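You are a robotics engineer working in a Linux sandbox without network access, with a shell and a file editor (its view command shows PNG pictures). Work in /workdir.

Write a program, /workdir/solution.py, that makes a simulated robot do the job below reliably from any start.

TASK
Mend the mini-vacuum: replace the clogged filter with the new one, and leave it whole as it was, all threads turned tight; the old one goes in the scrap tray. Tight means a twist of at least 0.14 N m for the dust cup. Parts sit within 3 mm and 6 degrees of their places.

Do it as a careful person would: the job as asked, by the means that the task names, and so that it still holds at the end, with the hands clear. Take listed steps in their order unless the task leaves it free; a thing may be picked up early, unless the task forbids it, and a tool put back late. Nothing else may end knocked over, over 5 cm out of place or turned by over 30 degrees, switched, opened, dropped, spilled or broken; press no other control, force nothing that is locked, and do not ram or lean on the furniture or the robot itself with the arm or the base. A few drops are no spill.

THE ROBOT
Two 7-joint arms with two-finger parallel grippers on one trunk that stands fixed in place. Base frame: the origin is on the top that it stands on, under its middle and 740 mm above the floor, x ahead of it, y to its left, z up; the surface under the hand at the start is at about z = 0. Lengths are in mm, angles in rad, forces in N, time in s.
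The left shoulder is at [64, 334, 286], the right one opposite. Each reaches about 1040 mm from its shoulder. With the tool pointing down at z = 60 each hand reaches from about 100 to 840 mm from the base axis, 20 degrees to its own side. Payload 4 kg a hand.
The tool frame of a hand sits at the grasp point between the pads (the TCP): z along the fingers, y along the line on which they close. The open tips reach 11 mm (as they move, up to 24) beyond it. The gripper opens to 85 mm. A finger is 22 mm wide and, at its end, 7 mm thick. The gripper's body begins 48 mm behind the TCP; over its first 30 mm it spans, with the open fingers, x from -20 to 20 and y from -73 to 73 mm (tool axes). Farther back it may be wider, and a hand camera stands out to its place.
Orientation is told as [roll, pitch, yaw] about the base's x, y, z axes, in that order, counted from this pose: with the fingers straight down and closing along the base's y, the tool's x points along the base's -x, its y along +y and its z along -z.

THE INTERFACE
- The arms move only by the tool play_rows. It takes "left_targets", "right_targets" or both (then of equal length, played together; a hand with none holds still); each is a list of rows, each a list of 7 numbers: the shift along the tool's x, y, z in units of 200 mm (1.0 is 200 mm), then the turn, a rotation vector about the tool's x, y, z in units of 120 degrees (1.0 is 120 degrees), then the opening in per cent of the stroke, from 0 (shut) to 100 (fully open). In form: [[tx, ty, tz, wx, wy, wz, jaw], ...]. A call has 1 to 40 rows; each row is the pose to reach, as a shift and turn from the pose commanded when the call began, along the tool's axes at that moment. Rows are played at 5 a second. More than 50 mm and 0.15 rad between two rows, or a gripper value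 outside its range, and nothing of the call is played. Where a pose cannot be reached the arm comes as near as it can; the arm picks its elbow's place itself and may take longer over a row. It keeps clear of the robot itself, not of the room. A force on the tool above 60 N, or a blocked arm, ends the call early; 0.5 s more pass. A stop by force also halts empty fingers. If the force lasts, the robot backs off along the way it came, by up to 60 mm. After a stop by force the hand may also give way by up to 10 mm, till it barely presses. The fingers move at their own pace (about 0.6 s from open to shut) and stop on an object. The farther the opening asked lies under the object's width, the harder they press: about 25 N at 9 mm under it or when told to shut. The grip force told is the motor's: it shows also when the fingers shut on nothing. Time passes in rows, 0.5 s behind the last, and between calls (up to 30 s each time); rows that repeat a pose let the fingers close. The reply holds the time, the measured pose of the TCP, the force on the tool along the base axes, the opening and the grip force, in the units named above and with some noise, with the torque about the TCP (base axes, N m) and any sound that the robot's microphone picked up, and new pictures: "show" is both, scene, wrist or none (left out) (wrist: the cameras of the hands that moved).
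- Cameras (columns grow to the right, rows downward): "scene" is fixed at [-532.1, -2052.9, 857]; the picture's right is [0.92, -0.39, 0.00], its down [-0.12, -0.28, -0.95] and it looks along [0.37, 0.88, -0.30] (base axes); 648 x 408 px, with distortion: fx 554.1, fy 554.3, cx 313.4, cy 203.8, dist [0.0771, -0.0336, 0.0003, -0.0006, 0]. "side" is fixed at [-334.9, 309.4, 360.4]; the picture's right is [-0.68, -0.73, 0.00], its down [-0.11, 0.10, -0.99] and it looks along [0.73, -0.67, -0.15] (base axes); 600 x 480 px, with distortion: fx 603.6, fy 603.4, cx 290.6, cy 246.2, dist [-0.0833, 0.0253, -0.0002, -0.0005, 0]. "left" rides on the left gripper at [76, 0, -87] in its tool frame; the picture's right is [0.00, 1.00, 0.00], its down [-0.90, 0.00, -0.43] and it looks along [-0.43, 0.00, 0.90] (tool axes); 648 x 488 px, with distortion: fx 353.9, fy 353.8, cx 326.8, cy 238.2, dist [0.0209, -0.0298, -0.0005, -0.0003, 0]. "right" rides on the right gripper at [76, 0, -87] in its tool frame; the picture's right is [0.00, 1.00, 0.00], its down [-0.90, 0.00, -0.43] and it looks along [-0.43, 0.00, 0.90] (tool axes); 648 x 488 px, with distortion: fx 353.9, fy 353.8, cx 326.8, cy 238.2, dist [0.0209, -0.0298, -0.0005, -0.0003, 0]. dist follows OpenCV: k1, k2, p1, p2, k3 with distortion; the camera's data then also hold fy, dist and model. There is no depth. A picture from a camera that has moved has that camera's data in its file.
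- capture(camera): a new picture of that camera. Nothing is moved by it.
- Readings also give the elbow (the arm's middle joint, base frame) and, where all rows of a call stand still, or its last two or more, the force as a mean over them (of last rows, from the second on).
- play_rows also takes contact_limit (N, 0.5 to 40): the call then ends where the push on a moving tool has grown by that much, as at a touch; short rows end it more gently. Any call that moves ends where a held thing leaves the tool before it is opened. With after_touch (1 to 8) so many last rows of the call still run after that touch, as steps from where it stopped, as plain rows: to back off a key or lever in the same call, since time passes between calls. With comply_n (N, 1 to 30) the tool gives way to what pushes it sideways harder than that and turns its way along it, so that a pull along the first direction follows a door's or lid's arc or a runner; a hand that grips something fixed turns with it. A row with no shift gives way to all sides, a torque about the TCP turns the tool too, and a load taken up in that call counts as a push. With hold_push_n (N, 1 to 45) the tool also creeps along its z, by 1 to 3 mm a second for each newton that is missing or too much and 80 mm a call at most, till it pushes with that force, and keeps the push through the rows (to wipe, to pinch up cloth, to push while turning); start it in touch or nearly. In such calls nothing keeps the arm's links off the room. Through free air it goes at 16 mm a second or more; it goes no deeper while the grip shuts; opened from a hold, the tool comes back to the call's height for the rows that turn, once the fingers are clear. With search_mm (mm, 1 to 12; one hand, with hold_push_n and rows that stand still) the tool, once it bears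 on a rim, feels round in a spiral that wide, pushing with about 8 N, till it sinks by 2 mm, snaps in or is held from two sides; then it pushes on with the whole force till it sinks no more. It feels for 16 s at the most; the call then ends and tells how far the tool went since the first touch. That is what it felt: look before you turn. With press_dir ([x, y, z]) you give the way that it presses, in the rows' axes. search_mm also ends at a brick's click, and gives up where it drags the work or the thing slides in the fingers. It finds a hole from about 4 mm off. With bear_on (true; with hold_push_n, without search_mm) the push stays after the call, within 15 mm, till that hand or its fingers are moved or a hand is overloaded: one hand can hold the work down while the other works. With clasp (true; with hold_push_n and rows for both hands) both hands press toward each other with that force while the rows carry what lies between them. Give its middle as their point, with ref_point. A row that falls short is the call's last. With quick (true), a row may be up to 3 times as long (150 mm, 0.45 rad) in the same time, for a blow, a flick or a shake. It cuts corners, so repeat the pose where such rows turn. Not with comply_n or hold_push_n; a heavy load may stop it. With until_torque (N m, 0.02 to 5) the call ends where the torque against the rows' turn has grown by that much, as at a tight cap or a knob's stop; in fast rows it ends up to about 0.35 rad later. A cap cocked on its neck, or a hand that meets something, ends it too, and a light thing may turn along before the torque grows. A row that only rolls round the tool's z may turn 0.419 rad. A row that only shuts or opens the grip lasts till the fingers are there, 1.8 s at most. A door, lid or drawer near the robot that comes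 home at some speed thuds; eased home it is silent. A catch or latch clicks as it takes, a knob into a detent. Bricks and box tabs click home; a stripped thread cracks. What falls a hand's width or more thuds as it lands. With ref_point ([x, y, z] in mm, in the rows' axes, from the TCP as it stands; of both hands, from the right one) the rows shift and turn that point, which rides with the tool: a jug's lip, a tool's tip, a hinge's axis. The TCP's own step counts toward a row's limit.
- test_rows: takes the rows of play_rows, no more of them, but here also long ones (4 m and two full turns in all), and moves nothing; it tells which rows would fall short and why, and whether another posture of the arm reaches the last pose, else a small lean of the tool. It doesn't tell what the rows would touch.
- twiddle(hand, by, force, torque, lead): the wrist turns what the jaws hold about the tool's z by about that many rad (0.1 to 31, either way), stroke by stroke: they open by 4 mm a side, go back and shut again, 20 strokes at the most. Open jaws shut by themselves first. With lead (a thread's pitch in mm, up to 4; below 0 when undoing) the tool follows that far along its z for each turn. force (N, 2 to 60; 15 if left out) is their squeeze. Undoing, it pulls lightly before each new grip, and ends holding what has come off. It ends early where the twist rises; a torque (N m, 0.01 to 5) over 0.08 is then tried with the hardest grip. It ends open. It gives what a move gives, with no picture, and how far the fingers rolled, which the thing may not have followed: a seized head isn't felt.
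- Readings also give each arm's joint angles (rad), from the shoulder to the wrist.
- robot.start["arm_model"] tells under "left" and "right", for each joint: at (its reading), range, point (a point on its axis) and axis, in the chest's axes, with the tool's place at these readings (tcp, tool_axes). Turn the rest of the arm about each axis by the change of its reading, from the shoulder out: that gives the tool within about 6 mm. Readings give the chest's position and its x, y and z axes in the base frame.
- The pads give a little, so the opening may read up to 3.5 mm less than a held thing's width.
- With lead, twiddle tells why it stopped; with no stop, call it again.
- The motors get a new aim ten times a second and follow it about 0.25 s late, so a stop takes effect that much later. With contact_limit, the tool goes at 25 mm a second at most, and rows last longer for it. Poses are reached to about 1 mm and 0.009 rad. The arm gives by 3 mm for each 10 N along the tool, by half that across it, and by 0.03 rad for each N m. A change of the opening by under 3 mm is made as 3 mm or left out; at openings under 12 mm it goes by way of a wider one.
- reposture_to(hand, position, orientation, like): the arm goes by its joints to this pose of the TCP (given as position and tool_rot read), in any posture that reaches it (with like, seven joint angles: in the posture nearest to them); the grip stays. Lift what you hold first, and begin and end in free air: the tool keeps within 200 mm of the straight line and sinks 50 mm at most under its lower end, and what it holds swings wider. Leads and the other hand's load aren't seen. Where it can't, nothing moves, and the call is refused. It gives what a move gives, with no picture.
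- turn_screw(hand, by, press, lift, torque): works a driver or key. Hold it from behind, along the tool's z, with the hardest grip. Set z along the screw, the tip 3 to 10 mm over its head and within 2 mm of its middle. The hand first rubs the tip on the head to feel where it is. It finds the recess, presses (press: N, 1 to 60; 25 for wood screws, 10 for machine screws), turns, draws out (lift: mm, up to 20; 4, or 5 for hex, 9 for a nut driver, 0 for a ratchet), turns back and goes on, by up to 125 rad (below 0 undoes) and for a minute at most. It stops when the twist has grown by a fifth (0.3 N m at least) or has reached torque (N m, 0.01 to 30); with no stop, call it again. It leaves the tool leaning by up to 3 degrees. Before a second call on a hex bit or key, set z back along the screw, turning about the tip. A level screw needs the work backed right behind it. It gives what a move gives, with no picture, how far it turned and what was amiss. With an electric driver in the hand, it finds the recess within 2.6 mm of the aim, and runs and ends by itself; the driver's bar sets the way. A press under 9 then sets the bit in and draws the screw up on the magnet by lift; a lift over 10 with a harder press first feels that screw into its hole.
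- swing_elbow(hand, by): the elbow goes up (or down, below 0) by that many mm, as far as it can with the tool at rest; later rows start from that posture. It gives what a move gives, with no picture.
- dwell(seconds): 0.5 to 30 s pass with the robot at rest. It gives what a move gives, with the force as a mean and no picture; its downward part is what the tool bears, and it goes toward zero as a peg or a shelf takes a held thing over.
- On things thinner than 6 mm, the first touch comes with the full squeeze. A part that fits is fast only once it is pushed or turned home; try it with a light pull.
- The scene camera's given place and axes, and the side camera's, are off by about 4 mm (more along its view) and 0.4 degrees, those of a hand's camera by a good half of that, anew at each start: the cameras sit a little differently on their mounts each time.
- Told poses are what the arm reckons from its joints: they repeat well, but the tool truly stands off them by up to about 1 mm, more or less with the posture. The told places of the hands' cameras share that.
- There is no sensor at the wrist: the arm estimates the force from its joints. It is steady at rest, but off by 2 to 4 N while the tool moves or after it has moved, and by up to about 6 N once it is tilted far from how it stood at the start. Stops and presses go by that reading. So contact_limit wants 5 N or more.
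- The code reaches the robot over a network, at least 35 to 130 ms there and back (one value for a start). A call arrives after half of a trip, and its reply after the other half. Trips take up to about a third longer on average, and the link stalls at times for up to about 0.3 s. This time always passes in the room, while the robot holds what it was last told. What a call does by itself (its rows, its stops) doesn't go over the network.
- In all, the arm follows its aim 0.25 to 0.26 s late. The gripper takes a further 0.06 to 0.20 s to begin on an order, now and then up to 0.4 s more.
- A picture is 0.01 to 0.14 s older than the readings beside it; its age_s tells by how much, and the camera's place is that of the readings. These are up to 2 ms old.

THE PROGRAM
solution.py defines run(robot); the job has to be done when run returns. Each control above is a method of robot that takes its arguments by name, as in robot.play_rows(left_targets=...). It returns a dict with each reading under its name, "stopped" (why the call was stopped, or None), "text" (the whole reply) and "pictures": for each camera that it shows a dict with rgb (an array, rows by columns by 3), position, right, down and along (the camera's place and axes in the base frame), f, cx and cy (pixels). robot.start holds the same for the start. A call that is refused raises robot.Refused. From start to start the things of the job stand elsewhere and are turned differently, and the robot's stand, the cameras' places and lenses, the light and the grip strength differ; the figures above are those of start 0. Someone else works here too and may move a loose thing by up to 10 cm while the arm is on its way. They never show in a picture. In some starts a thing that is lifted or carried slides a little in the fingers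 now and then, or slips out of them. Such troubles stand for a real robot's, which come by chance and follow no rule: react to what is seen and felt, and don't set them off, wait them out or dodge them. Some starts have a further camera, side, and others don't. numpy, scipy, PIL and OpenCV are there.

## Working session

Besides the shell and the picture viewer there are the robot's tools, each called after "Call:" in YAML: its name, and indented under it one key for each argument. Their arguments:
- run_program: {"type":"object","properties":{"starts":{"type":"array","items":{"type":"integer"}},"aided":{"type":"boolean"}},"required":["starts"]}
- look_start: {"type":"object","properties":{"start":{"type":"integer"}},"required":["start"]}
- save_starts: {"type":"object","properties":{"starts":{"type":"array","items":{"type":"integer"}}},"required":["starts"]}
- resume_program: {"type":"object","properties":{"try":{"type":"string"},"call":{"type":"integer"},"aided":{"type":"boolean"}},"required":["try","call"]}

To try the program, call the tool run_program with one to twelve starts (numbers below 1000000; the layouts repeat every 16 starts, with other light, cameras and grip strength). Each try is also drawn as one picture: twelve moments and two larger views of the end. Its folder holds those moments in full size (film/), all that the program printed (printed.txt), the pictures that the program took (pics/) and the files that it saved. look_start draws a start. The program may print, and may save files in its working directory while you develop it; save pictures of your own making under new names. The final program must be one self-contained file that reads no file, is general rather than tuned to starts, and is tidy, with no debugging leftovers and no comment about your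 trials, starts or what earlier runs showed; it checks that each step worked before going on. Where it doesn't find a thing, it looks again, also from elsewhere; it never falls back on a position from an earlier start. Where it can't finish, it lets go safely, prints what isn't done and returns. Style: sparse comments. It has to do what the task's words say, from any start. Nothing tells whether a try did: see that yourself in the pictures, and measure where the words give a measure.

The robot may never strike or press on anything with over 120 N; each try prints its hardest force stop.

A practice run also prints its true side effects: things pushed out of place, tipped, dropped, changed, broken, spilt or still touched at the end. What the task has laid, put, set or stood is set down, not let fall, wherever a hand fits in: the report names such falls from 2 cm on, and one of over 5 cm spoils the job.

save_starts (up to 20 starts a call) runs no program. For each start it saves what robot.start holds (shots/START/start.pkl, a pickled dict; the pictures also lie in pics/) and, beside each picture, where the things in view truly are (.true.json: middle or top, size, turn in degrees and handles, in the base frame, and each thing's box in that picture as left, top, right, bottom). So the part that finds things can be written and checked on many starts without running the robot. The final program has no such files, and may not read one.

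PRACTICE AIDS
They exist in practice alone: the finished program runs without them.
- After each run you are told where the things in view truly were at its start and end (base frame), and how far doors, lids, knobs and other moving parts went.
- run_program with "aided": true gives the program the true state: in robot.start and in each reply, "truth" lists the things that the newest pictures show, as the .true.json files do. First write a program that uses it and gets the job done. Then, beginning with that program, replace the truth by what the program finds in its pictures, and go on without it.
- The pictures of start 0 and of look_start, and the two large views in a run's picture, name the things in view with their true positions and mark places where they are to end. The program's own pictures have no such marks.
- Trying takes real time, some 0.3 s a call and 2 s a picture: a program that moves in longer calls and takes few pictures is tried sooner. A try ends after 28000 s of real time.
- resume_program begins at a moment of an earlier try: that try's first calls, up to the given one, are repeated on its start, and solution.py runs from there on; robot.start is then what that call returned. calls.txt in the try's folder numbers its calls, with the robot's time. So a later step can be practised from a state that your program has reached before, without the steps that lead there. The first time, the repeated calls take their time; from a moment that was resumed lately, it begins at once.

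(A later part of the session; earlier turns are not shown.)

```bash
cd /workdir && for s in 18 11 0 6 14 2; do echo == $s; grep -E "OFFSET|round_out|ease_grip|slip_over|^Try|insert|held foam" runs/037_start$s/log.txt | awk '/OFFSET/{p=1; printf "\n%s", $0; next} p&&/round_out|ease_grip|slip_over/&&!/PIC/{ match($0,/p\[[^]]*\]/); pp=substr($0,RSTART,RLENGTH); split(pp,a," "); match($0,/ o[0-9.]+ ff[0-9.]+/); o=substr($0,RSTART,RLENGTH); printf " | z%s%s%s", a[3], o, (/TOUCH/?" T":"")} p&&/insert/{printf " => %s", $0; p=0}' | sed 's/]//g' | cut -c1-330; done | head -90
```

```text
== 18

   OFFSET -0.9 -0.8 1.0 yaw 3.77 | z215.7 o20.3 ff24.9 | z208.2 o20.8 ff24.8 T | z208.2 o27.3 ff4.1 | z208.1 o28.9 ff0.1 | z208.1 o32.0 ff0.2 | z206.0 o32.0 ff0.0 | z206.0 o0.0 ff19.7 =>    insert None None off None
   OFFSET -0.4 -1.1 -1.0 yaw 3.67 | z217.2 o20.3 ff24.8 | z212.0 o20.3 ff24.7 T | z211.9 o27.3 ff3.9 | z211.8 o34.1 ff13.8 | z211.8 o34.3 ff6.2 | z210.3 o34.3 ff5.5 | z210.3 o34.3 ff23.9 | z210.2 o34.3 ff24.2 | z168.0 o34.3 ff24.0 T =>    insert foam sleeve True off 1.1 0.2 1.5
   OFFSET 0.9 -0.8 -1.0 yaw 3.67 | z214.4 o21.6 ff20.6 | z208.3 o21.6 ff20.9 T | z208.2 o28.1 ff4.5 | z208.2 o28.1 ff4.6 | z208.2 o33.3 ff1.0 | z206.7 o33.3 ff1.7 | z206.4 o35.6 ff24.6 | z216.6 o35.6 ff24.9 | z197.4 o35.6 ff24.3 | z197.6 o35.6 ff24.1 | z197.5 o35.6 ff25.2 | z157.8 o35.6 ff24.8 T =>    insert foam sleeve True off
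   OFFSET -0.4 1.1 -1.0 yaw 3.77 | z217.9 o35.1 ff24.9 | z205.7 o35.1 ff25.0 | z205.9 o35.1 ff25.2 | z205.9 o35.1 ff15.2 | z205.8 o35.1 ff8.0 | z203.5 o35.1 ff7.8 | z203.5 o35.1 ff23.2 | z203.5 o35.1 ff24.0 | z159.5 o35.1 ff23.8 T =>    insert foam sleeve True off 0.0 0.5 1.2
   OFFSET -1.0 -0.7 -1.0 yaw 3.77 | z217.5 o35.1 ff24.7 | z206.1 o35.1 ff24.5 | z206.2 o35.1 ff24.4 | z206.2 o35.1 ff15.4 | z206.1 o35.1 ff8.1 | z203.7 o35.1 ff7.9 | z203.7 o35.1 ff23.5 | z203.7 o35.1 ff23.7 | z159.1 o35.1 ff23.1 =>    insert foam sleeve True off 0.8 0.2 1.1
   OFFSET -0.7 -1.0 1.0 yaw 3.77 | z219.8 o35.1 ff24.8 | z208.6 o35.1 ff24.7 | z208.6 o35.1 ff24.6 | z208.6 o35.1 ff15.3 | z208.5 o35.1 ff8.0 | z206.3 o35.1 ff7.8 | z206.3 o35.1 ff23.1 | z206.3 o35.1 ff23.4 | z160.2 o35.1 ff23.7 T =>    insert foam sleeve True off 0.8 0.7 1.1
   OFFSET -0.7 -1.0 -1.0 yaw 3.77 | z217.2 o35.1 ff24.5 | z218.3 o35.1 ff24.4 | z209.5 o35.1 ff24.9 T | z209.6 o35.1 ff24.7 | z209.6 o35.1 ff15.1 | z209.5 o35.1 ff8.2 | z207.5 o35.1 ff7.9 | z207.6 o35.1 ff24.0 | z207.6 o35.1 ff23.4 | z159.8 o35.1 ff23.1 =>    insert foam sleeve True off 0.2 0.5 0.8
   OFFSET 0.6 1.1 -1.0 yaw 3.77 | z218.0 o35.1 ff24.4 | z206.6 o35.1 ff25.0 | z206.7 o35.1 ff24.5 | z206.7 o35.1 ff15.1 | z206.6 o35.1 ff5.7 | z204.4 o35.1 ff5.9 | z204.4 o35.1 ff23.6 | z204.4 o35.1 ff23.3 | z159.7 o35.1 ff23.3 =>    insert foam sleeve True off 0.5 -0.4 0.9
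   OFFSET 0.8 0.9 -1.0 yaw 3.77 | z217.3 o35.1 ff25.2 | z218.5 o35.1 ff25.0 | z206.7 o35.1 ff24.4 | z206.8 o35.1 ff25.1 | z206.8 o35.1 ff14.8 | z206.7 o35.1 ff5.9 | z204.5 o35.1 ff5.9 | z204.5 o35.1 ff23.9 | z204.5 o35.1 ff23.5 | z160.0 o35.1 ff23.0 T =>    insert foam sleeve True off 0.3 0.0 0.9
   OFFSET 1.1 -0.5 1.0 yaw 3.77 | z214.9 o20.3 ff24.9 | z207.8 o20.3 ff24.9 T | z207.7 o27.6 ff4.8 | z207.7 o27.6 ff3.9 | z207.9 o33.5 ff2.2 | z205.8 o32.8 ff0.8 | z205.8 o34.3 ff25.3 | z205.3 o34.3 ff24.5 | z159.2 o34.3 ff24.8 T =>    insert foam sleeve True off 0.2 -0.1 1.9
   OFFSET -1.2 -0.1 -1.0 yaw 3.77 | z215.3 o34.3 ff25.0 | z204.2 o34.3 ff24.9 | z204.5 o34.3 ff24.0 | z204.4 o34.3 ff14.8 | z204.4 o34.3 ff6.1 | z202.0 o34.3 ff5.0 | z202.0 o34.3 ff23.8 | z202.0 o34.3 ff23.5 | z158.9 o34.3 ff24.0 T =>    insert foam sleeve True off 0.3 -0.2 1.9
   OFFSET -0.6 1.0 -1.0 yaw 3.77 | z219.0 o20.3 ff24.9 | z213.7 o20.3 ff24.7 T | z213.7 o27.3 ff4.6 | z213.7 o28.9 ff0.0 | z213.6 o32.0 ff0.0 | z212.3 o32.0 ff0.1 | z212.2 o0.0 ff20.5 =>    insert None None off None
   OFFSET -0.4 -1.1 1.0 yaw 3.67 | z216.9 o21.6 ff22.8 | z208.6 o21.6 ff23.2 T | z208.5 o28.1 ff4.6 | z208.5 o27.6 ff4.8 | z208.5 o32.8 ff1.1 | z206.5 o33.3 ff2.3 | z206.3 o35.1 ff25.1 | z206.3 o35.6 ff24.9 | z157.8 o35.6 ff25.0 =>    insert foam sleeve True off -0.3 0.1 0.7
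   OFFSET -0.6 1.1 -1.0 yaw 3.77 | z217.8 o34.8 ff25.0 | z206.1 o34.8 ff25.3 | z206.3 o34.8 ff24.5 | z206.3 o34.8 ff15.3 | z206.2 o34.8 ff5.8 | z203.8 o34.8 ff5.5 | z203.7 o34.8 ff23.2 | z203.8 o34.8 ff23.5 | z160.2 o34.8 ff23.3 T =>    insert foam sleeve True off 0.2 0.2 1.3
   OFFSET -0.6 -1.1 -1.0 yaw 3.77 | z217.4 o34.3 ff24.6 | z206.1 o34.3 ff25.0 | z206.1 o34.3 ff24.9 | z206.1 o34.3 ff14.7 | z206.1 o34.3 ff5.5 | z203.7 o34.3 ff5.7 | z203.7 o34.3 ff23.2 | z203.7 o34.3 ff23.3 | z160.0 o34.3 ff23.5 T =>    insert foam sleeve True off 0.6 1.0 1.7
   OFFSET 0.0 -1.2 1.0 yaw 3.77 | z219.3 o34.3 ff25.0 | z209.4 o34.3 ff25.2 T | z209.5 o34.3 ff24.7 | z209.8 o34.3 ff15.0 | z209.8 o34.3 ff5.4 | z207.2 o34.3 ff5.4 | z207.2 o34.3 ff23.9 | z207.2 o34.3 ff23.7 | z160.2 o34.3 ff23.9 T =>    insert foam sleeve True off -0.4 -0.3 2.3
== 11

   OFFSET -0.2 -1.2 1.0 yaw 3.46 | z218.2 o19.9 ff28.8 | z207.8 o19.9 ff28.8 T | z207.7 o27.2 ff5.0 | z208.6 o29.1 ff0.1 | z207.6 o31.9 ff0.0 | z205.2 o31.9 ff0.0 | z205.2 o0.0 ff22.4 =>    insert None None off None
   OFFSET 0.3 -1.2 -1.0 yaw 3.45 | z217.0 o20.4 ff25.3 | z208.2 o20.4 ff26.0 T | z208.3 o26.3 ff6.3 | z208.0 o36.4 ff2.3 | z207.4 o34.7 ff8.3 | z205.6 o34.7 ff9.0 | z205.6 o34.7 ff27.2 | z205.2 o34.7 ff27.0 | z166.9 o34.7 ff27.4 =>    insert foam sleeve True off -0.1 0.2 -1.0
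   OFFSET -0.4 1.1 1.0 yaw 3.45 | z218.6 o19.9 ff28.7 | z218.5 o19.9 ff28.7 | z208.4 o19.9 ff28.8 T | z208.3 o27.2 ff4.1 | z208.6 o38.9 ff0.0 | z208.5 o32.8 ff0.2 | z205.9 o32.8 ff0.1 | z205.9 o0.0 ff24.0 =>    insert None None off None
   OFFSET 0.7 -0.9 1.0 yaw 3.45 | z218.3 o19.9 ff28.5 | z208.0 o19.9 ff28.6 | z207.1 o27.2 ff4.4 | z207.2 o30.0 ff25.1 | z206.9 o31.9 ff1.8 | z204.3 o32.5 ff2.1 | z204.3 o34.4 ff29.3 | z203.7 o34.4 ff28.4 | z154.6 o34.4 ff29.3 =>    insert foam sleeve True off -0.3 0.2 -1.2
   OFFSET -0.8 0.9 1.0 yaw 3.45 | z219.5 o20.4 ff26.5 | z208.2 o20.4 ff26.6 | z208.2 o26.3 ff4.9 | z208.3 o30.8 ff28.4 | z207.6 o32.5 ff0.0 | z205.9 o32.5 ff0.0 | z205.9 o0.0 ff21.0 =>    insert None None off None
== 0

   OFFSET 0.7 -1.0 1.0 yaw 3.56 | z216.9 o21.6 ff22.0 | z207.8 o21.6 ff22.0 T | z207.7 o28.0 ff4.6 | z207.7 o28.0 ff4.3 | z207.7 o33.2 ff1.4 | z206.2 o33.2 ff1.1 | z206.0 o35.2 ff24.8 | z205.5 o35.6 ff24.5 | z158.0 o35.6 ff24.4 T =>    insert foam sleeve True off -0.2 0.4 0.2
   OFFSET 0.6 -1.0 1.0 yaw 3.66 | z216.8 o21.6 ff22.5 | z208.2 o21.6 ff21.4 T | z208.1 o28.0 ff4.0 | z208.2 o27.6 ff4.1 | z208.2 o33.2 ff1.0 | z205.6 o33.2 ff1.4 | z205.8 o34.8 ff25.6 | z205.6 o34.8 ff24.8 | z158.4 o34.8 ff24.7 T =>    insert foam sleeve True off 0.0 -0.4 0.9
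   OFFSET 1.2 -0.2 1.0 yaw 3.67 | z216.1 o20.8 ff24.8 | z207.9 o20.8 ff25.1 T | z207.9 o26.8 ff7.8 | z207.8 o34.0 ff11.2 | z207.8 o34.4 ff3.7 | z206.7 o34.4 ff3.6 | z206.6 o34.4 ff23.4 | z207.4 o34.4 ff23.6 | z207.4 o34.4 ff23.0 T =>    insert foam sleeve False off 1.5 0.7 36.8
   OFFSET -0.8 -0.9 -1.0 yaw 3.04 | z214.0 o20.4 ff25.0 | z214.1 o20.4 ff24.6 | z207.5 o20.4 ff25.3 T | z207.5 o26.8 ff3.8 | z207.4 o28.8 ff0.1 | z207.4 o32.8 ff0.0 | z205.6 o32.4 ff0.0 | z205.6 o0.0 ff19.8 =>    insert None None off None
   OFFSET -0.7 -1.0 -1.0 yaw 3.14 | z214.5 o20.8 ff24.5 | z208.0 o20.8 ff24.8 T | z208.0 o27.6 ff3.8 | z208.0 o27.6 ff3.9 | z208.0 o33.2 ff1.2 | z205.9 o33.2 ff1.1 | z205.9 o34.4 ff25.0 | z205.9 o34.4 ff24.6 | z158.7 o34.4 ff24.8 T =>    insert foam sleeve True off 0.1 0.1 1.2
   OFFSET -0.7 -1.0 1.0 yaw 3.67 | z218.8 o35.2 ff24.5 | z207.8 o35.2 ff24.4 | z207.9 o35.2 ff24.5 | z207.8 o35.2 ff15.0 | z207.8 o35.2 ff6.0 | z205.7 o35.2 ff6.3 | z205.7 o35.2 ff23.4 | z205.6 o35.2 ff23.2 | z159.0 o35.2 ff23.0 T =>    insert foam sleeve True off 0.6 0.2 0.8
   OFFSET -1.1 0.4 -1.0 yaw 3.66 | z215.0 o20.8 ff22.5 | z208.4 o20.8 ff22.4 T | z208.4 o27.2 ff4.5 | z208.6 o30.0 ff2.4 | z208.6 o33.2 ff0.9 | z206.5 o33.2 ff1.3 | z206.5 o34.4 ff24.5 | z206.7 o34.4 ff25.2 | z160.5 o34.4 ff25.0 T =>    insert foam sleeve True off 0.6 -0.1 1.1
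== 6

   OFFSET -1.2 0.3 -1.0 yaw 3.56 | z218.4 o20.5 ff27.5 | z208.9 o20.5 ff28.0 T | z208.9 o27.5 ff4.7 | z208.9 o27.2 ff4.7 | z209.0 o32.6 ff1.6 | z206.6 o33.3 ff1.9 | z206.6 o34.6 ff27.8 | z206.7 o34.6 ff27.4 | z160.1 o34.6 ff27.8 =>    insert foam sleeve True off 0.1 -0.3 -1.1
   OFFSET -1.2 -0.3 -1.0 yaw 3.56 | z216.8 o19.8 ff27.7 | z216.9 o19.8 ff27.8 | z208.1 o19.8 ff27.9 T | z208.1 o27.2 ff4.8 | z208.3 o32.0 ff28.8 | z208.3 o34.6 ff5.4 | z207.1 o34.6 ff5.8 | z207.0 o34.6 ff26.9 | z204.8 o34.6 ff26.6 | z162.9 o34.6 ff26.5 =>    insert foam sleeve True off 0.1 0.2 -1.3
   OFFSET 0.3 -1.2 -1.0 yaw 3.56 | z218.6 o20.5 ff28.1 | z208.7 o20.5 ff27.8 T | z208.6 o27.2 ff4.5 | z209.0 o28.8 ff8.5 | z208.4 o33.6 ff2.0 | z206.3 o33.3 ff1.9 | z206.2 o34.6 ff28.1 | z206.3 o34.6 ff28.1 | z168.7 o34.6 ff27.5 =>    insert foam sleeve True off -0.2 -0.4 -0.7
   OFFSET -1.2 -0.2 -1.0 yaw 3.56 | z216.2 o19.8 ff28.0 | z208.0 o19.8 ff27.9 T | z207.9 o27.2 ff4.8 | z208.2 o38.7 ff0.1 | z208.2 o32.0 ff8.3 | z205.9 o32.3 ff0.1 | z205.9 o0.0 ff20.6 =>    insert None None off None
   OFFSET -0.4 -1.1 -1.0 yaw 3.56 | z217.2 o20.5 ff28.2 | z208.2 o20.5 ff28.0 T | z208.1 o27.2 ff4.2 | z208.6 o28.5 ff20.6 | z208.5 o33.3 ff1.5 | z206.1 o33.3 ff0.9 | z206.1 o34.6 ff27.7 | z206.0 o34.9 ff28.0 | z178.9 o34.9 ff28.2 =>    insert foam sleeve True off 0.8 -0.3 -1.6
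== 14

   OFFSET -0.6 1.0 1.0 yaw 3.77 | z219.4 o19.6 ff42.8 | z207.9 o19.6 ff43.0 | z207.8 o26.7 ff5.4 | z208.2 o22.8 ff13.2 | z207.6 o33.2 ff1.2 | z205.5 o33.6 ff2.0 | z205.6 o34.4 ff42.8 | z205.6 o34.4 ff42.6 | z159.5 o34.4 ff42.9 =>    insert foam sleeve True off -0.1 -0.4 -0.9
   OFFSET -0.6 1.0 1.0 yaw 3.77 | z220.0 o19.6 ff42.8 | z208.8 o19.6 ff42.3 | z208.8 o27.6 ff5.3 | z208.1 o29.5 ff2.5 | z209.2 o32.8 ff1.1 | z206.1 o32.8 ff1.4 | z206.1 o34.0 ff42.8 | z206.0 o34.4 ff42.3 | z160.7 o34.4 ff42.8 =>    insert foam sleeve True off 0.5 -0.2 -0.8
   OFFSET -0.8 0.9 1.0 yaw 3.77 | z218.7 o19.2 ff42.9 | z207.4 o19.2 ff43.0 | z206.5 o26.7 ff5.2 | z206.7 o32.3 ff10.9 | z206.7 o32.3 ff0.0 | z204.4 o32.3 ff0.0 | z204.3 o0.0 ff31.3 =>    insert None None off None
   OFFSET -0.2 1.2 1.0 yaw 3.77 | z219.0 o19.6 ff43.1 | z207.8 o19.6 ff43.0 T | z207.7 o26.7 ff5.2 | z207.9 o30.8 ff42.8 | z207.9 o32.3 ff0.1 | z205.5 o32.3 ff0.0 | z205.5 o0.0 ff30.2 =>    insert None None off None
   OFFSET 0.2 1.2 1.0 yaw 3.77 | z218.6 o19.6 ff42.5 | z207.6 o19.6 ff42.5 T | z207.4 o27.2 ff5.0 | z207.6 o27.2 ff30.9 | z207.7 o33.2 ff0.1 | z205.2 o33.2 ff1.8 | z205.3 o34.4 ff42.5 | z205.5 o34.4 ff42.7 | z159.1 o34.4 ff43.2 =>    insert foam sleeve True off 0.0 0.2 -0.9
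== 2

   OFFSET 0.6 1.0 1.0 yaw 3.87 | z219.4 o21.2 ff25.7 | z208.4 o21.2 ff26.0 | z207.5 o27.6 ff5.3 | z207.6 o27.6 ff4.6 | z207.6 o32.8 ff1.3 | z206.9 o32.8 ff1.1 | z205.7 o34.8 ff25.9 | z220.3 o35.6 ff25.9 | z199.1 o35.6 ff25.7 | z199.3 o35.6 ff25.6 | z199.3 o35.6 ff25.9 | z178.6 o35.6 ff26.2 =>    insert foam sleeve False off 1.5 
   OFFSET -1.2 -0.1 -1.0 yaw 3.77 | z213.6 o20.4 ff25.5 | z205.3 o20.4 ff25.6 T | z205.2 o26.4 ff5.8 | z205.6 o29.6 ff2.7 | z205.5 o33.2 ff1.6 | z203.3 o33.2 ff1.6 | z203.3 o34.4 ff25.8 | z203.1 o34.4 ff25.5 | z165.2 o34.4 ff25.7 T =>    insert foam sleeve True off -0.2 0.8 -0.2
   OFFSET 1.2 0.3 -1.0 yaw 3.87 | z216.6 o21.2 ff22.1 | z208.4 o21.2 ff22.9 T | z208.4 o27.2 ff4.4 | z208.8 o31.6 ff1.8 | z208.8 o34.4 ff4.4 | z207.6 o34.8 ff6.7 | z207.7 o34.8 ff23.9 | z216.9 o34.8 ff24.2 | z204.6 o34.8 ff23.7 T | z204.7 o34.8 ff24.0 | z204.7 o34.8 ff23.9 | z203.6 o34.8 ff24.3 T =>    insert foam sleeve False o
```

```bash
cd /workdir && sed -n 240,315p runs/037_start18/log.txt | sed -E 's/ r\[[^]]*\]//; s/ q7 [-0-9.]+//' | cut -c1-150
```

```text
   OFFSET 0.9 -0.8 -1.0 yaw 3.67
202 t326 R  round_out<slip_over p[231.4 -200.9 214.4] F[0.5 0.5 1.2] o21.6 ff20.6
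203 t327 R  round_out<slip_over p[231.2 -201.1 208.3] F[1.0 1.6 1.3] o21.6 ff20.9 stopped in row 6 (right hand): TOUCH
204 t328 R  ease_grip<round_out p[231.2 -201.1 208.2] F[1.1 1.6 1.1] o28.1 ff4.5
205 t329 R  ease_grip<round_out p[231.2 -201.1 208.2] F[1.0 1.5 1.1] o28.1 ff4.6
206 t330 R  ease_grip<round_out p[231.3 -201.2 208.2] F[0.5 -0.4 1.2] o33.3 ff1.0
207 t331 R  round_out<slip_over p[231.9 -201.7 206.7] F[1.4 -0.3 1.9] o33.3 ff1.7
208 t333 R  grip<round_out p[231.5 -201.5 206.4] F[1.4 0.4 1.5] o35.6 ff24.6
209 PIC#50 watch_held<round_out foam sleeve [231, -202, 189] y60 t5
   held foam sleeve 0.62 0.93 in[-1.1 0.3 38.6] slant-5.4 hand at[231.0 -202.1 167.8] ax[0.07 0.04 1.00] err[1.6 0.8 0.8] t5
210 t335 R  slip_over<off p[249.3 -191.6 216.6] F[0.0 0.9 0.6] o35.6 ff24.9
211 t340 R  slip_over<off p[230.1 -202.4 197.4] F[-0.3 -3.3 2.0] o35.6 ff24.3
212 t341 R  grip<slip_over p[230.1 -202.4 197.6] F[-0.2 -3.4 2.0] o35.6 ff24.1
213 PIC#51 watch_held<slip_over foam sleeve [231, -202, 180] y60 t1
   held foam sleeve 0.93 0.94 in[-1.1 0.4 38.5] slant-5.6 hand at[232.2 -201.5 159.1] err[1.4 0.6 1.1] t1
214 t342 R  slip_over<off p[230.1 -202.4 197.5] F[-0.3 -3.4 2.0] o35.6 ff25.2
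215 t345 R  slip_over<off p[229.8 -202.8 157.8] F[-0.2 0.3 2.8] o35.6 ff24.8 stopped in row 11 (right hand): TOUCH
   insert foam sleeve True off 0.1 -0.2 1.4
216 t346 R  grip<let_go p[229.8 -202.7 157.7] F[0.2 0.6 1.1] o53.6 ff0.1
217 t348 R  rise<let_go p[229.6 -202.2 241.4] F[1.3 0.6 1.8] o53.6 ff0.0
218 PIC#52 fit_on<advance foam sleeve [231, -202, 140] y60 t0
   locate foam sleeve 0.91 perched at[232.8 -200.8 121.9] err[1.8 1.2 3.9] t0
220 t349 R  travel<go_above p[232.9 -200.1 244.2] F[0.3 0.4 -0.3] o53.6 ff0.1
221 PIC#53 approach<grasp 
   locate foam sleeve 0.85 perched at[233.3 -200.3 121.9] err[2.3 1.7 3.9] t0
222 t352 R  approach<grasp p[233.0 -200.4 201.9] F[1.4 0.6 0.8] o53.6 ff0.0
223 PIC#54 approach<grasp 
   locate foam sleeve 0.79 perched at[233.5 -200.1 121.9] err[2.5 1.9 3.9] t0
224 t354 R  approach<grasp p[233.2 -200.5 160.0] F[1.0 0.1 1.9] o53.6 ff0.0
225 t356 R  grip<grasp p[233.2 -200.3 159.7] F[0.6 0.3 1.3] o35.1 ff24.5
226 t357 R  comes_free<lift p[233.2 -200.5 175.1] F[-0.3 0.3 -0.2] o35.1 ff24.7
227 t358 R  rise<lift p[233.3 -200.7 245.4] F[1.3 0.3 0.3] o35.1 ff24.7
228 PIC#55 watch_held<lift foam sleeve [231, -202, 226] y60 t0
   held foam sleeve 0.99 1.01 in[-1.5 0.2 40.1] slant-0.7 hand at[232.1 -201.9 205.3] ax[0.01 0.01 1.00] err[1.4 0.3 1.3] t0
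230 t360 R  travel<go_above p[204.1 -218.3 242.3] F[0.2 0.5 0.8] o35.1 ff25.1
231 PIC#56 watch_held<fit_on foam sleeve [202, -220, 223] y60 t1
   held foam sleeve 0.98 0.98 in[-1.6 0.2 40.3] slant-0.6 hand at[203.1 -219.4 202.0] ax[0.01 0.01 1.00] err[1.2 0.8 1.0] t1
   locate clogged filter 0.66 stand at[231.3 -200.6 110.0] err[0.3 0.4 0.0] t0
   seat 0.66 231.3 -200.6 0.0 0.0
   OFFSET -0.4 1.1 -1.0 yaw 3.77
232 t362 R  round_out<slip_over p[231.7 -198.7 217.9] F[0.7 -1.6 0.6] o35.1 ff24.9
233 t364 R  round_out<slip_over p[231.8 -198.9 205.7] F[1.1 0.7 -0.7] o35.1 ff25.0
234 t365 R  ease_grip<round_out p[231.8 -198.9 205.9] F[1.0 0.7 -0.7] o35.1 ff25.2
235 t366 R  ease_grip<round_out p[231.8 -198.9 205.9] F[1.1 0.7 -0.6] o35.1 ff15.2
236 t367 R  ease_grip<round_out p[231.8 -198.9 205.8] F[1.1 0.7 -0.6] o35.1 ff8.0
237 t368 R  round_out<slip_over p[232.2 -199.0 203.5] F[1.3 -0.5 1.8] o35.1 ff7.8
238 t369 R  grip<round_out p[232.2 -199.0 203.5] F[1.3 -0.6 1.9] o35.1 ff23.2
239 PIC#57 watch_held<round_out foam sleeve [230, -200, 184] y60 t1
   held foam sleeve 0.98 0.98 in[-1.4 0.2 40.3] slant-0.5 hand at[231.5 -199.9 163.2] err[1.4 0.2 1.2] t1
240 t370 R  slip_over<off p[232.2 -199.0 203.5] F[1.3 -0.5 1.8] o35.1 ff24.0
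241 t374 R  slip_over<off p[231.6 -198.2 159.5] F[1.5 1.6 3.5] o35.1 ff23.8 stopped in row 12 (right hand): TOUCH
   insert foam sleeve True off 0.0 0.5 1.2
242 t374 R  grip<let_go p[232.1 -198.9 159.3] F[1.0 0.7 2.4] o53.3 ff0.0
243 t376 R  rise<let_go p[232.2 -198.3 243.6] F[0.2 -0.1 0.3] o53.3 ff0.0
244 PIC#58 fit_on<advance foam sleeve [230, -200, 140] y60 t0
   locate foam sleeve 0.89 perched at[232.1 -198.4 121.6] err[2.1 1.6 3.6] t0
246 t378 R  travel<go_above p[232.1 -199.1 244.1] F[-0.1 -0.1 1.6] o53.3 ff0.1
247 PIC#59 approach<grasp 
   locate foam sleeve 0.84 perched at[231.9 -198.5 121.6] err[1.9 1.5 3.6] t0
248 t380 R  approach<grasp p[231.8 -198.4 201.3] F[0.4 1.7 0.4] o53.3 ff0.0
249 PIC#60 approach<grasp 
   locate foam sleeve 0.79 perched at[232.6 -198.1 121.6] err[2.6 1.9 3.6] t0
250 t383 R  approach<grasp p[232.7 -198.3 159.2] F[1.9 0.2 0.3] o53.3 ff0.0
251 t384 R  grip<grasp p[232.7 -198.4 159.2] F[1.9 0.3 0.3] o35.1 ff24.5
252 t386 R  comes_free<lift p[232.4 -198.2 174.3] F[2.3 -0.9 1.0] o35.1 ff24.9
253 t387 R  rise<lift p[232.6 -198.3 244.6] F[0.6 -0.1 -0.2] o35.1 ff24.8
254 PIC#61 watch_held<lift foam sleeve [230, -200, 225] y60 t0
   held foam sleeve 0.98 1.00 in[-1.2 0.1 39.7] slant-0.4 hand at[231.5 -199.4 204.9] err[1.7 0.8 1.9] t0
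256 t389 R  travel<go_above p[204.9 -218.2 242.6] F[0.8 1.1 0.9] o35.1 ff24.8
257 PIC#62 watch_held<fit_on foam sleeve [202, -220, 223] y60 t0
   held foam sleeve 1.01 1.01 in[-1.7 0.1 40.1] slant-0.5 hand at[203.6 -219.5 202.5] err[1.7 0.7 1.5] t0
   locate clogged filter 0.64 stand at[231.2 -199.2 110.0] err[1.2 0.8 0.0] t0
   seat 0.64 231.2 -199.2 0.0 0.0
   OFFSET -1.0 -0.7 -1.0 yaw 3.77
258 t391 R  round_out<slip_over p[231.6 -199.2 217.5] F[1.6 -0.5 2.0] o35.1 ff24.7
259 t393 R  round_out<slip_over p[231.6 -199.6 206.1] F[-0.4 -0.1 2.4] o35.1 ff24.5
```

```bash
cd /workdir; ls runs/036_start2 | head; for s in 11 13 9 5 2; do echo == $s; grep -E "OFFSET|round_out|ease_grip|slip_over|^Try|insert|held foam" runs/036_start$s/log.txt | awk '/OFFSET/{p=1; printf "\n%s", $0; next} p&&/round_out|ease_grip|slip_over/&&!/PIC/{ match($0,/p\[[^]]*\]/); pp=substr($0,RSTART,RLENGTH); split(pp,a," "); match($0,/ o[0-9.]+ ff[0-9.]+/); o=substr($0,RSTART,RLENGTH); printf "|%s%s%s", a[3], o, (/TOUCH/?" T":"")} p&&/held foam/{match($0,/slant[-0-9.]+/); printf " %s", substr($0,RSTART,RLENGTH)} p&&/insert/{printf " => %s %s", $4, $8; p=0}' | sed 's/]//g; s/OFFSET//; s/yaw [0-9.]*//; s/ ff/\//g' | cut -c1-250; done | head -50
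```

```text
calls.txt
film
film.png
log.txt
mount.json
pics
printed.txt
shots.json
solution.py
== 11

    -0.8 0.9 -1.0 |215.7 o19.9/28.2|208.3 o19.9/29.2 T|208.4 o33.3/2.2|205.6 o33.3/1.7|206.0 o34.4/29.2 slant-1.9|205.8 o34.4/29.3|159.6 o34.4/29.2 => True -0.0
    0.9 -0.8 -1.0 |214.9 o19.9/28.5|207.5 o19.9/29.0 T|207.5 o33.3/1.8|204.7 o32.8/0.5|204.8 o33.9/29.2 slant-5.4|204.4 o34.4/28.4|159.3 o34.4/29.0 => True -0.1
    0.6 -1.0 -1.0 |215.0 o19.9/28.7|216.1 o19.9/28.5|208.2 o19.9/28.5|207.1 o32.8/2.0|204.9 o33.3/1.6|204.9 o34.4/29.6 slant-4.1|204.4 o34.4/29.0|159.4 o34.4/28.7 T => True -0.3
    1.0 0.7 -1.0 |215.4 o19.9/29.1|208.1 o19.9/29.0 T|208.1 o32.8/0.8|205.1 o33.3/2.1|205.2 o34.4/28.6 slant-9.8|204.7 o34.4/28.4|158.7 o34.4/28.8 T => True 0.0
    -0.1 -1.2 1.0 |217.9 o19.9/28.5|218.0 o19.9/28.8|208.5 o19.9/28.2|208.6 o32.8/1.1|206.1 o32.8/1.3|206.2 o34.4/28.8 slant-2.1|206.3 o34.4/29.1|159.8 o34.4/29.3 => True -0.0
== 13

    -1.1 0.5 1.0 |217.0 o19.2/43.0|208.1 o19.2/42.8|208.1 o32.8/0.8|205.3 o32.8/1.2|205.5 o34.4/43.3 slant-0.4|205.6 o34.4/42.5|159.5 o34.4/43.0 T => True 1.2
    -0.9 -0.8 -1.0 |214.3 o19.2/42.5|207.6 o19.2/43.1 T|207.8 o32.8/2.1|204.8 o32.8/1.3|204.8 o34.0/42.6 slant-0.8|204.8 o34.4/42.3|158.5 o34.4/43.2 => True 1.2
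    -1.1 -0.5 -1.0 |214.0 o19.2/43.2|207.8 o19.2/43.0 T|207.8 o33.2/1.8|205.3 o32.8/1.1|205.2 o34.0/43.2 slant-0.8|205.0 o34.4/42.0|159.8 o34.4/42.6 => True 1.3
    -0.2 -1.2 -1.0 |215.2 o19.2/43.0|215.3 o19.2/43.0|207.9 o19.2/43.1 T|208.0 o33.2/1.3|204.9 o32.8/0.9|205.7 o34.4/43.2 slant-1.8|205.9 o34.4/43.3|158.7 o34.4/42.8 => True 0.5
    -0.5 -1.1 -1.0 |214.8 o19.2/42.4|214.9 o19.2/43.0|208.1 o19.2/42.7 T|208.4 o32.8/1.2|205.7 o32.8/2.1|205.8 o34.4/42.8 slant-2.0|205.5 o34.4/42.4|160.1 o34.4/42.4 T => True 1.0
== 9

    -0.8 0.9 -1.0 |215.2 o19.6/41.2|208.0 o19.6/41.0 T|208.0 o32.8/1.3|205.9 o33.2/1.8|205.9 o34.4/41.3 slant9.6|206.0 o34.4/40.6|159.9 o34.4/40.4 T => True 0.8
    -1.2 0.2 1.0 |216.5 o19.2/41.0|207.6 o19.2/41.3|207.6 o32.8/2.1|205.5 o32.8/1.7|205.5 o34.4/41.0 slant10.0|205.5 o34.4/40.8|158.5 o34.4/40.7 T => True 0.3
    -0.8 -0.9 1.0 |216.4 o19.2/41.0|207.6 o19.2/40.5|207.6 o32.8/0.6|205.5 o32.8/1.7|205.4 o34.0/40.5 slant20.3|204.6 o34.4/41.4|159.5 o34.4/40.9 T => True -0.9
    1.2 -0.2 -1.0 |214.1 o19.2/40.6|207.3 o19.2/40.5 T|207.3 o32.8/0.9|204.7 o32.8/0.6|204.6 o34.4/41.2 slant4.3|204.1 o34.4/41.1|158.5 o34.4/41.3 T => True 0.3
    1.1 -0.5 1.0 |216.2 o19.6/40.8|207.6 o19.6/40.9|207.5 o32.8/1.5|204.9 o33.2/1.3|204.9 o34.4/40.6 slant6.1|204.3 o34.4/40.7|158.8 o34.4/40.3 T => True 0.4
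== 5

    -1.2 -0.1 -1.0 |217.5 o20.8/28.7|209.2 o20.8/28.3 T|209.3 o33.1/1.4|206.4 o33.1/1.4|206.4 o35.2/28.9 slant-0.1|206.4 o35.6/29.1|159.1 o35.6/28.3 => True -1.2
    1.2 -0.2 -1.0 |215.9 o20.4/24.8|208.2 o20.4/25.7 T|208.2 o33.1/1.0|206.0 o32.8/0.6|206.0 o34.5/28.6 slant-6.3|205.8 o34.5/29.1|171.4 o34.5/28.6 => True -0.4
    -1.2 0.2 1.0 |218.2 o20.4/26.2|208.8 o20.4/26.6|208.9 o33.1/1.5|206.6 o33.1/1.5|206.6 o34.5/28.5 slant2.5|206.4 o34.5/28.9|160.3 o34.5/28.9 => True -0.2
    -0.5 -1.1 1.0 |217.5 o20.0/29.0|208.1 o20.0/29.0|208.1 o33.1/1.6|205.7 o32.8/1.5|205.7 o34.5/28.9 slant5.2|206.1 o34.5/28.3|159.9 o34.5/28.0 => True -0.4
    0.3 -1.2 1.0 |218.2 o20.0/29.0|209.8 o20.0/29.0|209.9 o33.1/1.2|207.3 o32.8/1.6|207.2 o34.1/29.7 slant2.9|207.7 o34.5/28.3|161.3 o34.5/28.9 => True -0.2
== 2

    0.6 1.1 1.0 |219.1 o21.2/26.1|219.2 o21.2/25.4|210.7 o21.2/26.1|210.7 o32.4/0.7|208.4 o32.8/1.2|208.2 o34.4/26.3 slant-17.9|207.5 o34.8/25.5|202.9 o34.8/25.9 => False 43.7
    0.7 1.0 -1.0 |217.0 o21.2/22.7|208.0 o21.2/22.9|208.0 o32.8/1.2|205.4 o32.8/1.1|205.2 o34.4/25.9 slant-7.2|205.9 o34.8/25.3|204.3 o34.4/25.2 T => False 33.8
    1.0 0.7 1.0 |218.5 o20.4/25.4|209.2 o20.4/25.9|209.2 o33.2/1.8|206.6 o33.2/1.9|206.6 o34.0/26.1 slant-10.6|206.6 o34.4/25.7|160.6 o34.4/25.5 => True -0.0
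    -0.6 1.0 1.0 |215.2 o20.4/26.2|206.2 o20.4/26.3|206.5 o33.2/1.4|204.3 o33.2/1.4|204.3 o34.4/25.6 slant-4.3|204.3 o34.4/26.2|156.5 o34.4/26.0 => True -0.2
    -1.2 0.1 1.0 |217.8 o21.2/23.0|208.9 o21.2/23.1|208.9 o32.8/0.9|206.7 o33.2/1.5|206.7 o34.4/25.9 slant-0.6|206.8 o34.4/25.7|159.7 o34.4/25.5 T => True -0.4
    1.1 0.5 1.0 |218.4 o21.2/23.8|209.6 o21.2/22.8|209.6 o32.4/0.0|206.9 o32.4/0.1|206.9 o0.0/18.7 => off 
```

```bash
cd /workdir && f(){ awk -v k=$2 '/OFFSET/{c++} c==k' runs/$1/log.txt | sed -E 's/ q7 [-0-9.]+//; s/stopped in row//; s/\(right hand\)//' | cut -c1-165 | head -$3; }; f 037_start0 3 24; echo; f 037_start2 1 30; echo; f 037_start2 3 24
```

```text
   OFFSET 1.2 -0.2 1.0 yaw 3.67
194 t314 R  round_out<slip_over p[231.8 -201.0 216.1] r[-0.01 0.02 -2.62] F[-0.7 1.5 1.8] o20.8 ff24.8
195 t317 R  round_out<slip_over p[232.3 -200.6 207.9] r[-0.01 0.02 -2.62] F[-0.8 1.5 2.5] o20.8 ff25.1  8 : TOUCH
196 t318 R  ease_grip<round_out p[232.2 -200.4 207.9] r[0.01 0.01 -2.62] F[0.0 0.4 1.4] o26.8 ff7.8
197 t319 R  ease_grip<round_out p[232.1 -200.4 207.8] r[0.01 0.01 -2.62] F[0.1 0.4 1.3] o34.0 ff11.2
198 t320 R  ease_grip<round_out p[232.1 -200.4 207.8] r[0.01 0.01 -2.62] F[0.1 0.5 1.5] o34.4 ff3.7
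199 t321 R  round_out<slip_over p[232.3 -200.4 206.7] r[0.01 0.01 -2.62] F[0.3 2.1 4.0] o34.4 ff3.6
200 t322 R  grip<round_out p[232.4 -200.2 206.6] r[0.00 0.01 -2.62] F[0.4 1.8 4.4] o34.4 ff23.4
201 PIC#48 watch_held<round_out foam sleeve [238, -197, 183] y-102 t25
   held foam sleeve 0.20 0.41 in[4.4 0.1 53.0] slant-3.4 hand at[237.2 -197.8 153.7] ax[0.03 0.03 1.00] err[-0.0 -0.2 -7.4] t25
202 t324 R  slip_over<off p[225.9 -204.8 207.4] r[0.00 0.06 -2.61] F[1.4 3.2 4.2] o34.4 ff23.6
203 t325 R  slip_over<off p[226.4 -204.4 207.4] r[0.00 0.07 -2.61] F[2.0 3.5 4.5] o34.4 ff23.0  3 : TOUCH
   insert foam sleeve False off 1.5 0.7 36.8
Trying again: the foam sleeve does not go home.
204 t326 R  rise<recover p[225.4 -205.3 239.9] r[0.00 0.06 -2.61] F[0.3 1.4 1.2] o34.4 ff22.7
206 t331 R  travel<go_above p[371.8 -352.7 136.8] r[0.00 0.06 2.51] F[-0.7 1.8 2.3] o34.4 ff23.7
207 PIC#49 watch_held<put foam sleeve [378, -357, 113] y-169 t24
   held foam sleeve 0.37 1.09 in[1.3 0.2 43.1] slant-21.5 hand at[374.9 -355.2 93.9] ax[0.25 -0.18 0.95] err[2.3 -2.2 1.8] t24
208 t339 R  lower<put p[369.5 -344.9 54.9] r[0.00 0.36 2.51] F[0.6 1.8 0.5] o34.4 ff23.6 right hand out of reach, approached as far as the arm can: row 18 (row 18: j
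   lower False off 3.2 1.1 15.3
Trying again: something is in the way of the foam sleeve.
209 t341 R  rise<recover p[368.3 -345.1 138.0] r[0.00 0.36 2.51] F[1.0 1.2 0.9] o34.4 ff23.4
211 t345 R  travel<go_above p[372.2 -159.8 124.4] r[0.00 0.37 2.09] F[0.9 -0.4 0.8] o34.4 ff23.3
212 PIC#50 watch_held<put foam sleeve [379, -172, 105] y165 t6

   OFFSET 0.6 1.0 1.0 yaw 3.87
106 t182 R  round_out<slip_over p[231.9 -200.0 219.4] r[0.00 0.02 -2.41] F[1.3 1.4 -0.2] o21.2 ff25.7
107 t185 R  round_out<slip_over p[232.3 -199.7 208.4] r[0.00 0.02 -2.41] F[2.7 1.1 4.2] o21.2 ff26.0
108 t186 R  ease_grip<round_out p[232.3 -199.7 207.5] r[0.00 0.02 -2.41] F[2.6 1.0 1.6] o27.6 ff5.3
109 t187 R  ease_grip<round_out p[232.3 -199.7 207.6] r[0.00 0.02 -2.41] F[2.6 1.0 1.6] o27.6 ff4.6
110 t188 R  ease_grip<round_out p[232.3 -199.7 207.6] r[0.00 0.02 -2.41] F[2.5 1.0 1.6] o32.8 ff1.3
111 t189 R  round_out<slip_over p[232.6 -199.5 206.9] r[0.00 0.02 -2.41] F[2.4 1.3 3.3] o32.8 ff1.1
112 t190 R  grip<round_out p[232.2 -199.7 205.7] r[0.00 0.02 -2.41] F[1.1 2.4 1.9] o34.8 ff25.9
113 PIC#26 watch_held<round_out foam sleeve [235, -197, 189] y-76 t13
   held foam sleeve 0.26 0.97 in[-1.5 -0.2 38.7] slant-13.8 hand at[231.5 -200.0 167.0] ax[0.17 0.14 0.98] err[0.1 0.2 -0.6] t13
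114 t192 R  slip_over<off p[242.7 -190.4 220.3] r[0.00 -0.21 -2.41] F[0.4 -1.0 -0.2] o35.6 ff25.9
115 t197 R  slip_over<off p[225.2 -205.5 199.1] r[0.00 0.24 -2.41] F[1.7 1.8 -0.4] o35.6 ff25.7
116 t197 R  grip<slip_over p[225.4 -205.5 199.3] r[0.00 0.24 -2.41] F[1.7 1.8 -0.4] o35.6 ff25.6
117 PIC#27 watch_held<slip_over foam sleeve [231, -200, 184] y-77 t0
   held foam sleeve 0.99 0.99 in[-1.5 -0.3 38.6] slant-13.9 hand at[231.0 -200.1 161.4] err[0.0 -0.1 -0.6] t0
118 t198 R  slip_over<off p[225.4 -205.5 199.3] r[0.00 0.24 -2.41] F[1.7 1.8 -0.4] o35.6 ff25.9
119 t202 R  slip_over<off p[227.0 -204.7 178.6] r[0.00 0.24 -2.41] F[-0.5 1.7 0.1] o35.6 ff26.2 right hand out of reach, approached as far as the arm can: row 7 (row
   insert foam sleeve False off 1.5 0.5 22.7
Trying again: the foam sleeve does not go home.
120 t204 R  rise<recover p[227.0 -204.4 243.3] r[0.00 0.23 -2.41] F[1.4 1.0 0.4] o35.6 ff26.0
122 t209 R  travel<go_above p[364.9 -222.7 122.7] r[0.00 0.24 1.68] F[0.9 0.5 0.5] o35.6 ff26.2
123 PIC#28 watch_held<put foam sleeve [366, -229, 108] y158 t0
   held foam sleeve 1.12 1.12 in[-1.8 -0.1 38.5] slant-14.4 hand at[365.9 -230.0 84.8] err[-0.1 -1.3 -1.2] t0
124 t213 R  lower<put p[365.6 -223.0 49.2] r[0.00 0.25 1.68] F[0.1 1.3 0.3] o35.6 ff25.7
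125 t216 R  lower<put p[365.3 -222.0 37.1] r[0.00 0.24 1.68] F[0.0 0.1 1.5] o35.6 ff25.5  9 : TOUCH
   lower True off 0.0 0.6 -0.7
126 t217 R  grip<let_go p[365.3 -222.0 37.1] r[0.00 0.24 1.68] F[0.2 0.0 1.1] o53.6 ff0.2
127 t219 R  rise<let_go p[365.2 -221.3 123.6] r[0.00 0.25 1.68] F[1.1 0.6 -0.6] o53.6 ff0.0
128 PIC#29 put<set_aside foam sleeve [366, -229, 22] y158 t0
   locate foam sleeve 1.21 table at[366.1 -229.8 0.0] err[0.1 -0.8 0.0] t0

   OFFSET 1.2 0.3 -1.0 yaw 3.87
186 t297 R  round_out<slip_over p[231.3 -200.1 216.6] r[0.00 0.01 -2.41] F[1.2 0.3 0.0] o21.2 ff22.1
187 t299 R  round_out<slip_over p[231.1 -199.8 208.4] r[0.00 0.01 -2.41] F[2.4 -0.5 0.8] o21.2 ff22.9  8 : TOUCH
188 t300 R  ease_grip<round_out p[231.1 -199.8 208.4] r[0.00 0.01 -2.41] F[2.3 -0.4 0.4] o27.2 ff4.4
189 t302 R  ease_grip<round_out p[231.1 -199.8 208.8] r[0.00 0.01 -2.41] F[2.3 -0.3 0.1] o31.6 ff1.8
190 t303 R  ease_grip<round_out p[231.2 -199.8 208.8] r[0.00 0.01 -2.41] F[2.4 -0.4 0.2] o34.4 ff4.4
191 t305 R  round_out<slip_over p[232.2 -200.0 207.6] r[0.00 0.02 -2.41] F[2.0 -1.2 3.9] o34.8 ff6.7
192 t306 R  grip<round_out p[232.0 -199.8 207.7] r[-0.00 0.01 -2.41] F[2.5 -0.8 3.1] o34.8 ff23.9
193 PIC#45 watch_held<round_out foam sleeve [239, -193, 182] y140 t31
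   held foam sleeve 0.13 0.18 in[-0.3 -0.8 39.8] slant-0.7 hand at[231.5 -198.9 167.9] err[-7.4 -6.0 7.9] t31
194 t308 R  slip_over<off p[247.5 -186.4 216.9] r[-0.00 -0.44 -2.40] F[-0.2 0.0 0.9] o34.8 ff24.2
195 t313 R  slip_over<off p[230.1 -201.7 204.6] r[-0.00 0.01 -2.41] F[-1.2 2.0 1.7] o34.8 ff23.7  20 : TOUCH
196 t314 R  grip<slip_over p[229.7 -202.7 204.7] r[-0.00 0.01 -2.41] F[-1.4 1.9 1.4] o34.8 ff24.0
197 PIC#46 watch_held<slip_over foam sleeve [235, -197, 180] y138 t50; clogged filter [222, -207, 143] y-86 t22
   held foam sleeve 0.14 0.43 in[2.2 -0.7 65.5] slant-5.4 hand at[231.2 -200.0 139.2] ax[0.07 0.05 1.00] err[-2.4 -1.8 -18.9] t50
198 t315 R  slip_over<off p[224.2 -207.0 204.7] r[0.00 0.09 -2.41] F[0.0 2.4 3.2] o34.8 ff23.9
199 t316 R  slip_over<off p[225.1 -206.7 203.6] r[0.00 0.09 -2.41] F[0.3 -0.6 -0.9] o34.8 ff24.3  3 : TOUCH
   insert foam sleeve False off 0.1 -0.5 20.6
Trying again: the foam sleeve does not go home.
200 t318 R  rise<recover p[224.2 -207.2 243.3] r[0.00 0.09 -2.41] F[0.5 -1.2 -1.0] o34.8 ff23.9
202 t323 R  travel<go_above p[375.3 -237.3 149.6] r[-0.00 0.09 2.10] F[-0.2 -0.4 -0.1] o34.8 ff23.9
203 PIC#47 watch_held<put foam sleeve [380, -245, 125] y36 t48
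   held foam sleeve 0.35 0.41 in[2.1 -1.6 65.6] slant-5.6 hand at[380.9 -243.4 84.4] err[0.9 1.4 -18.6] t48
204 t326 R  lower<put p[375.1 -238.1 76.8] r[-0.00 0.10 2.10] F[-0.9 -0.9 0.7] o34.8 ff24.7
```

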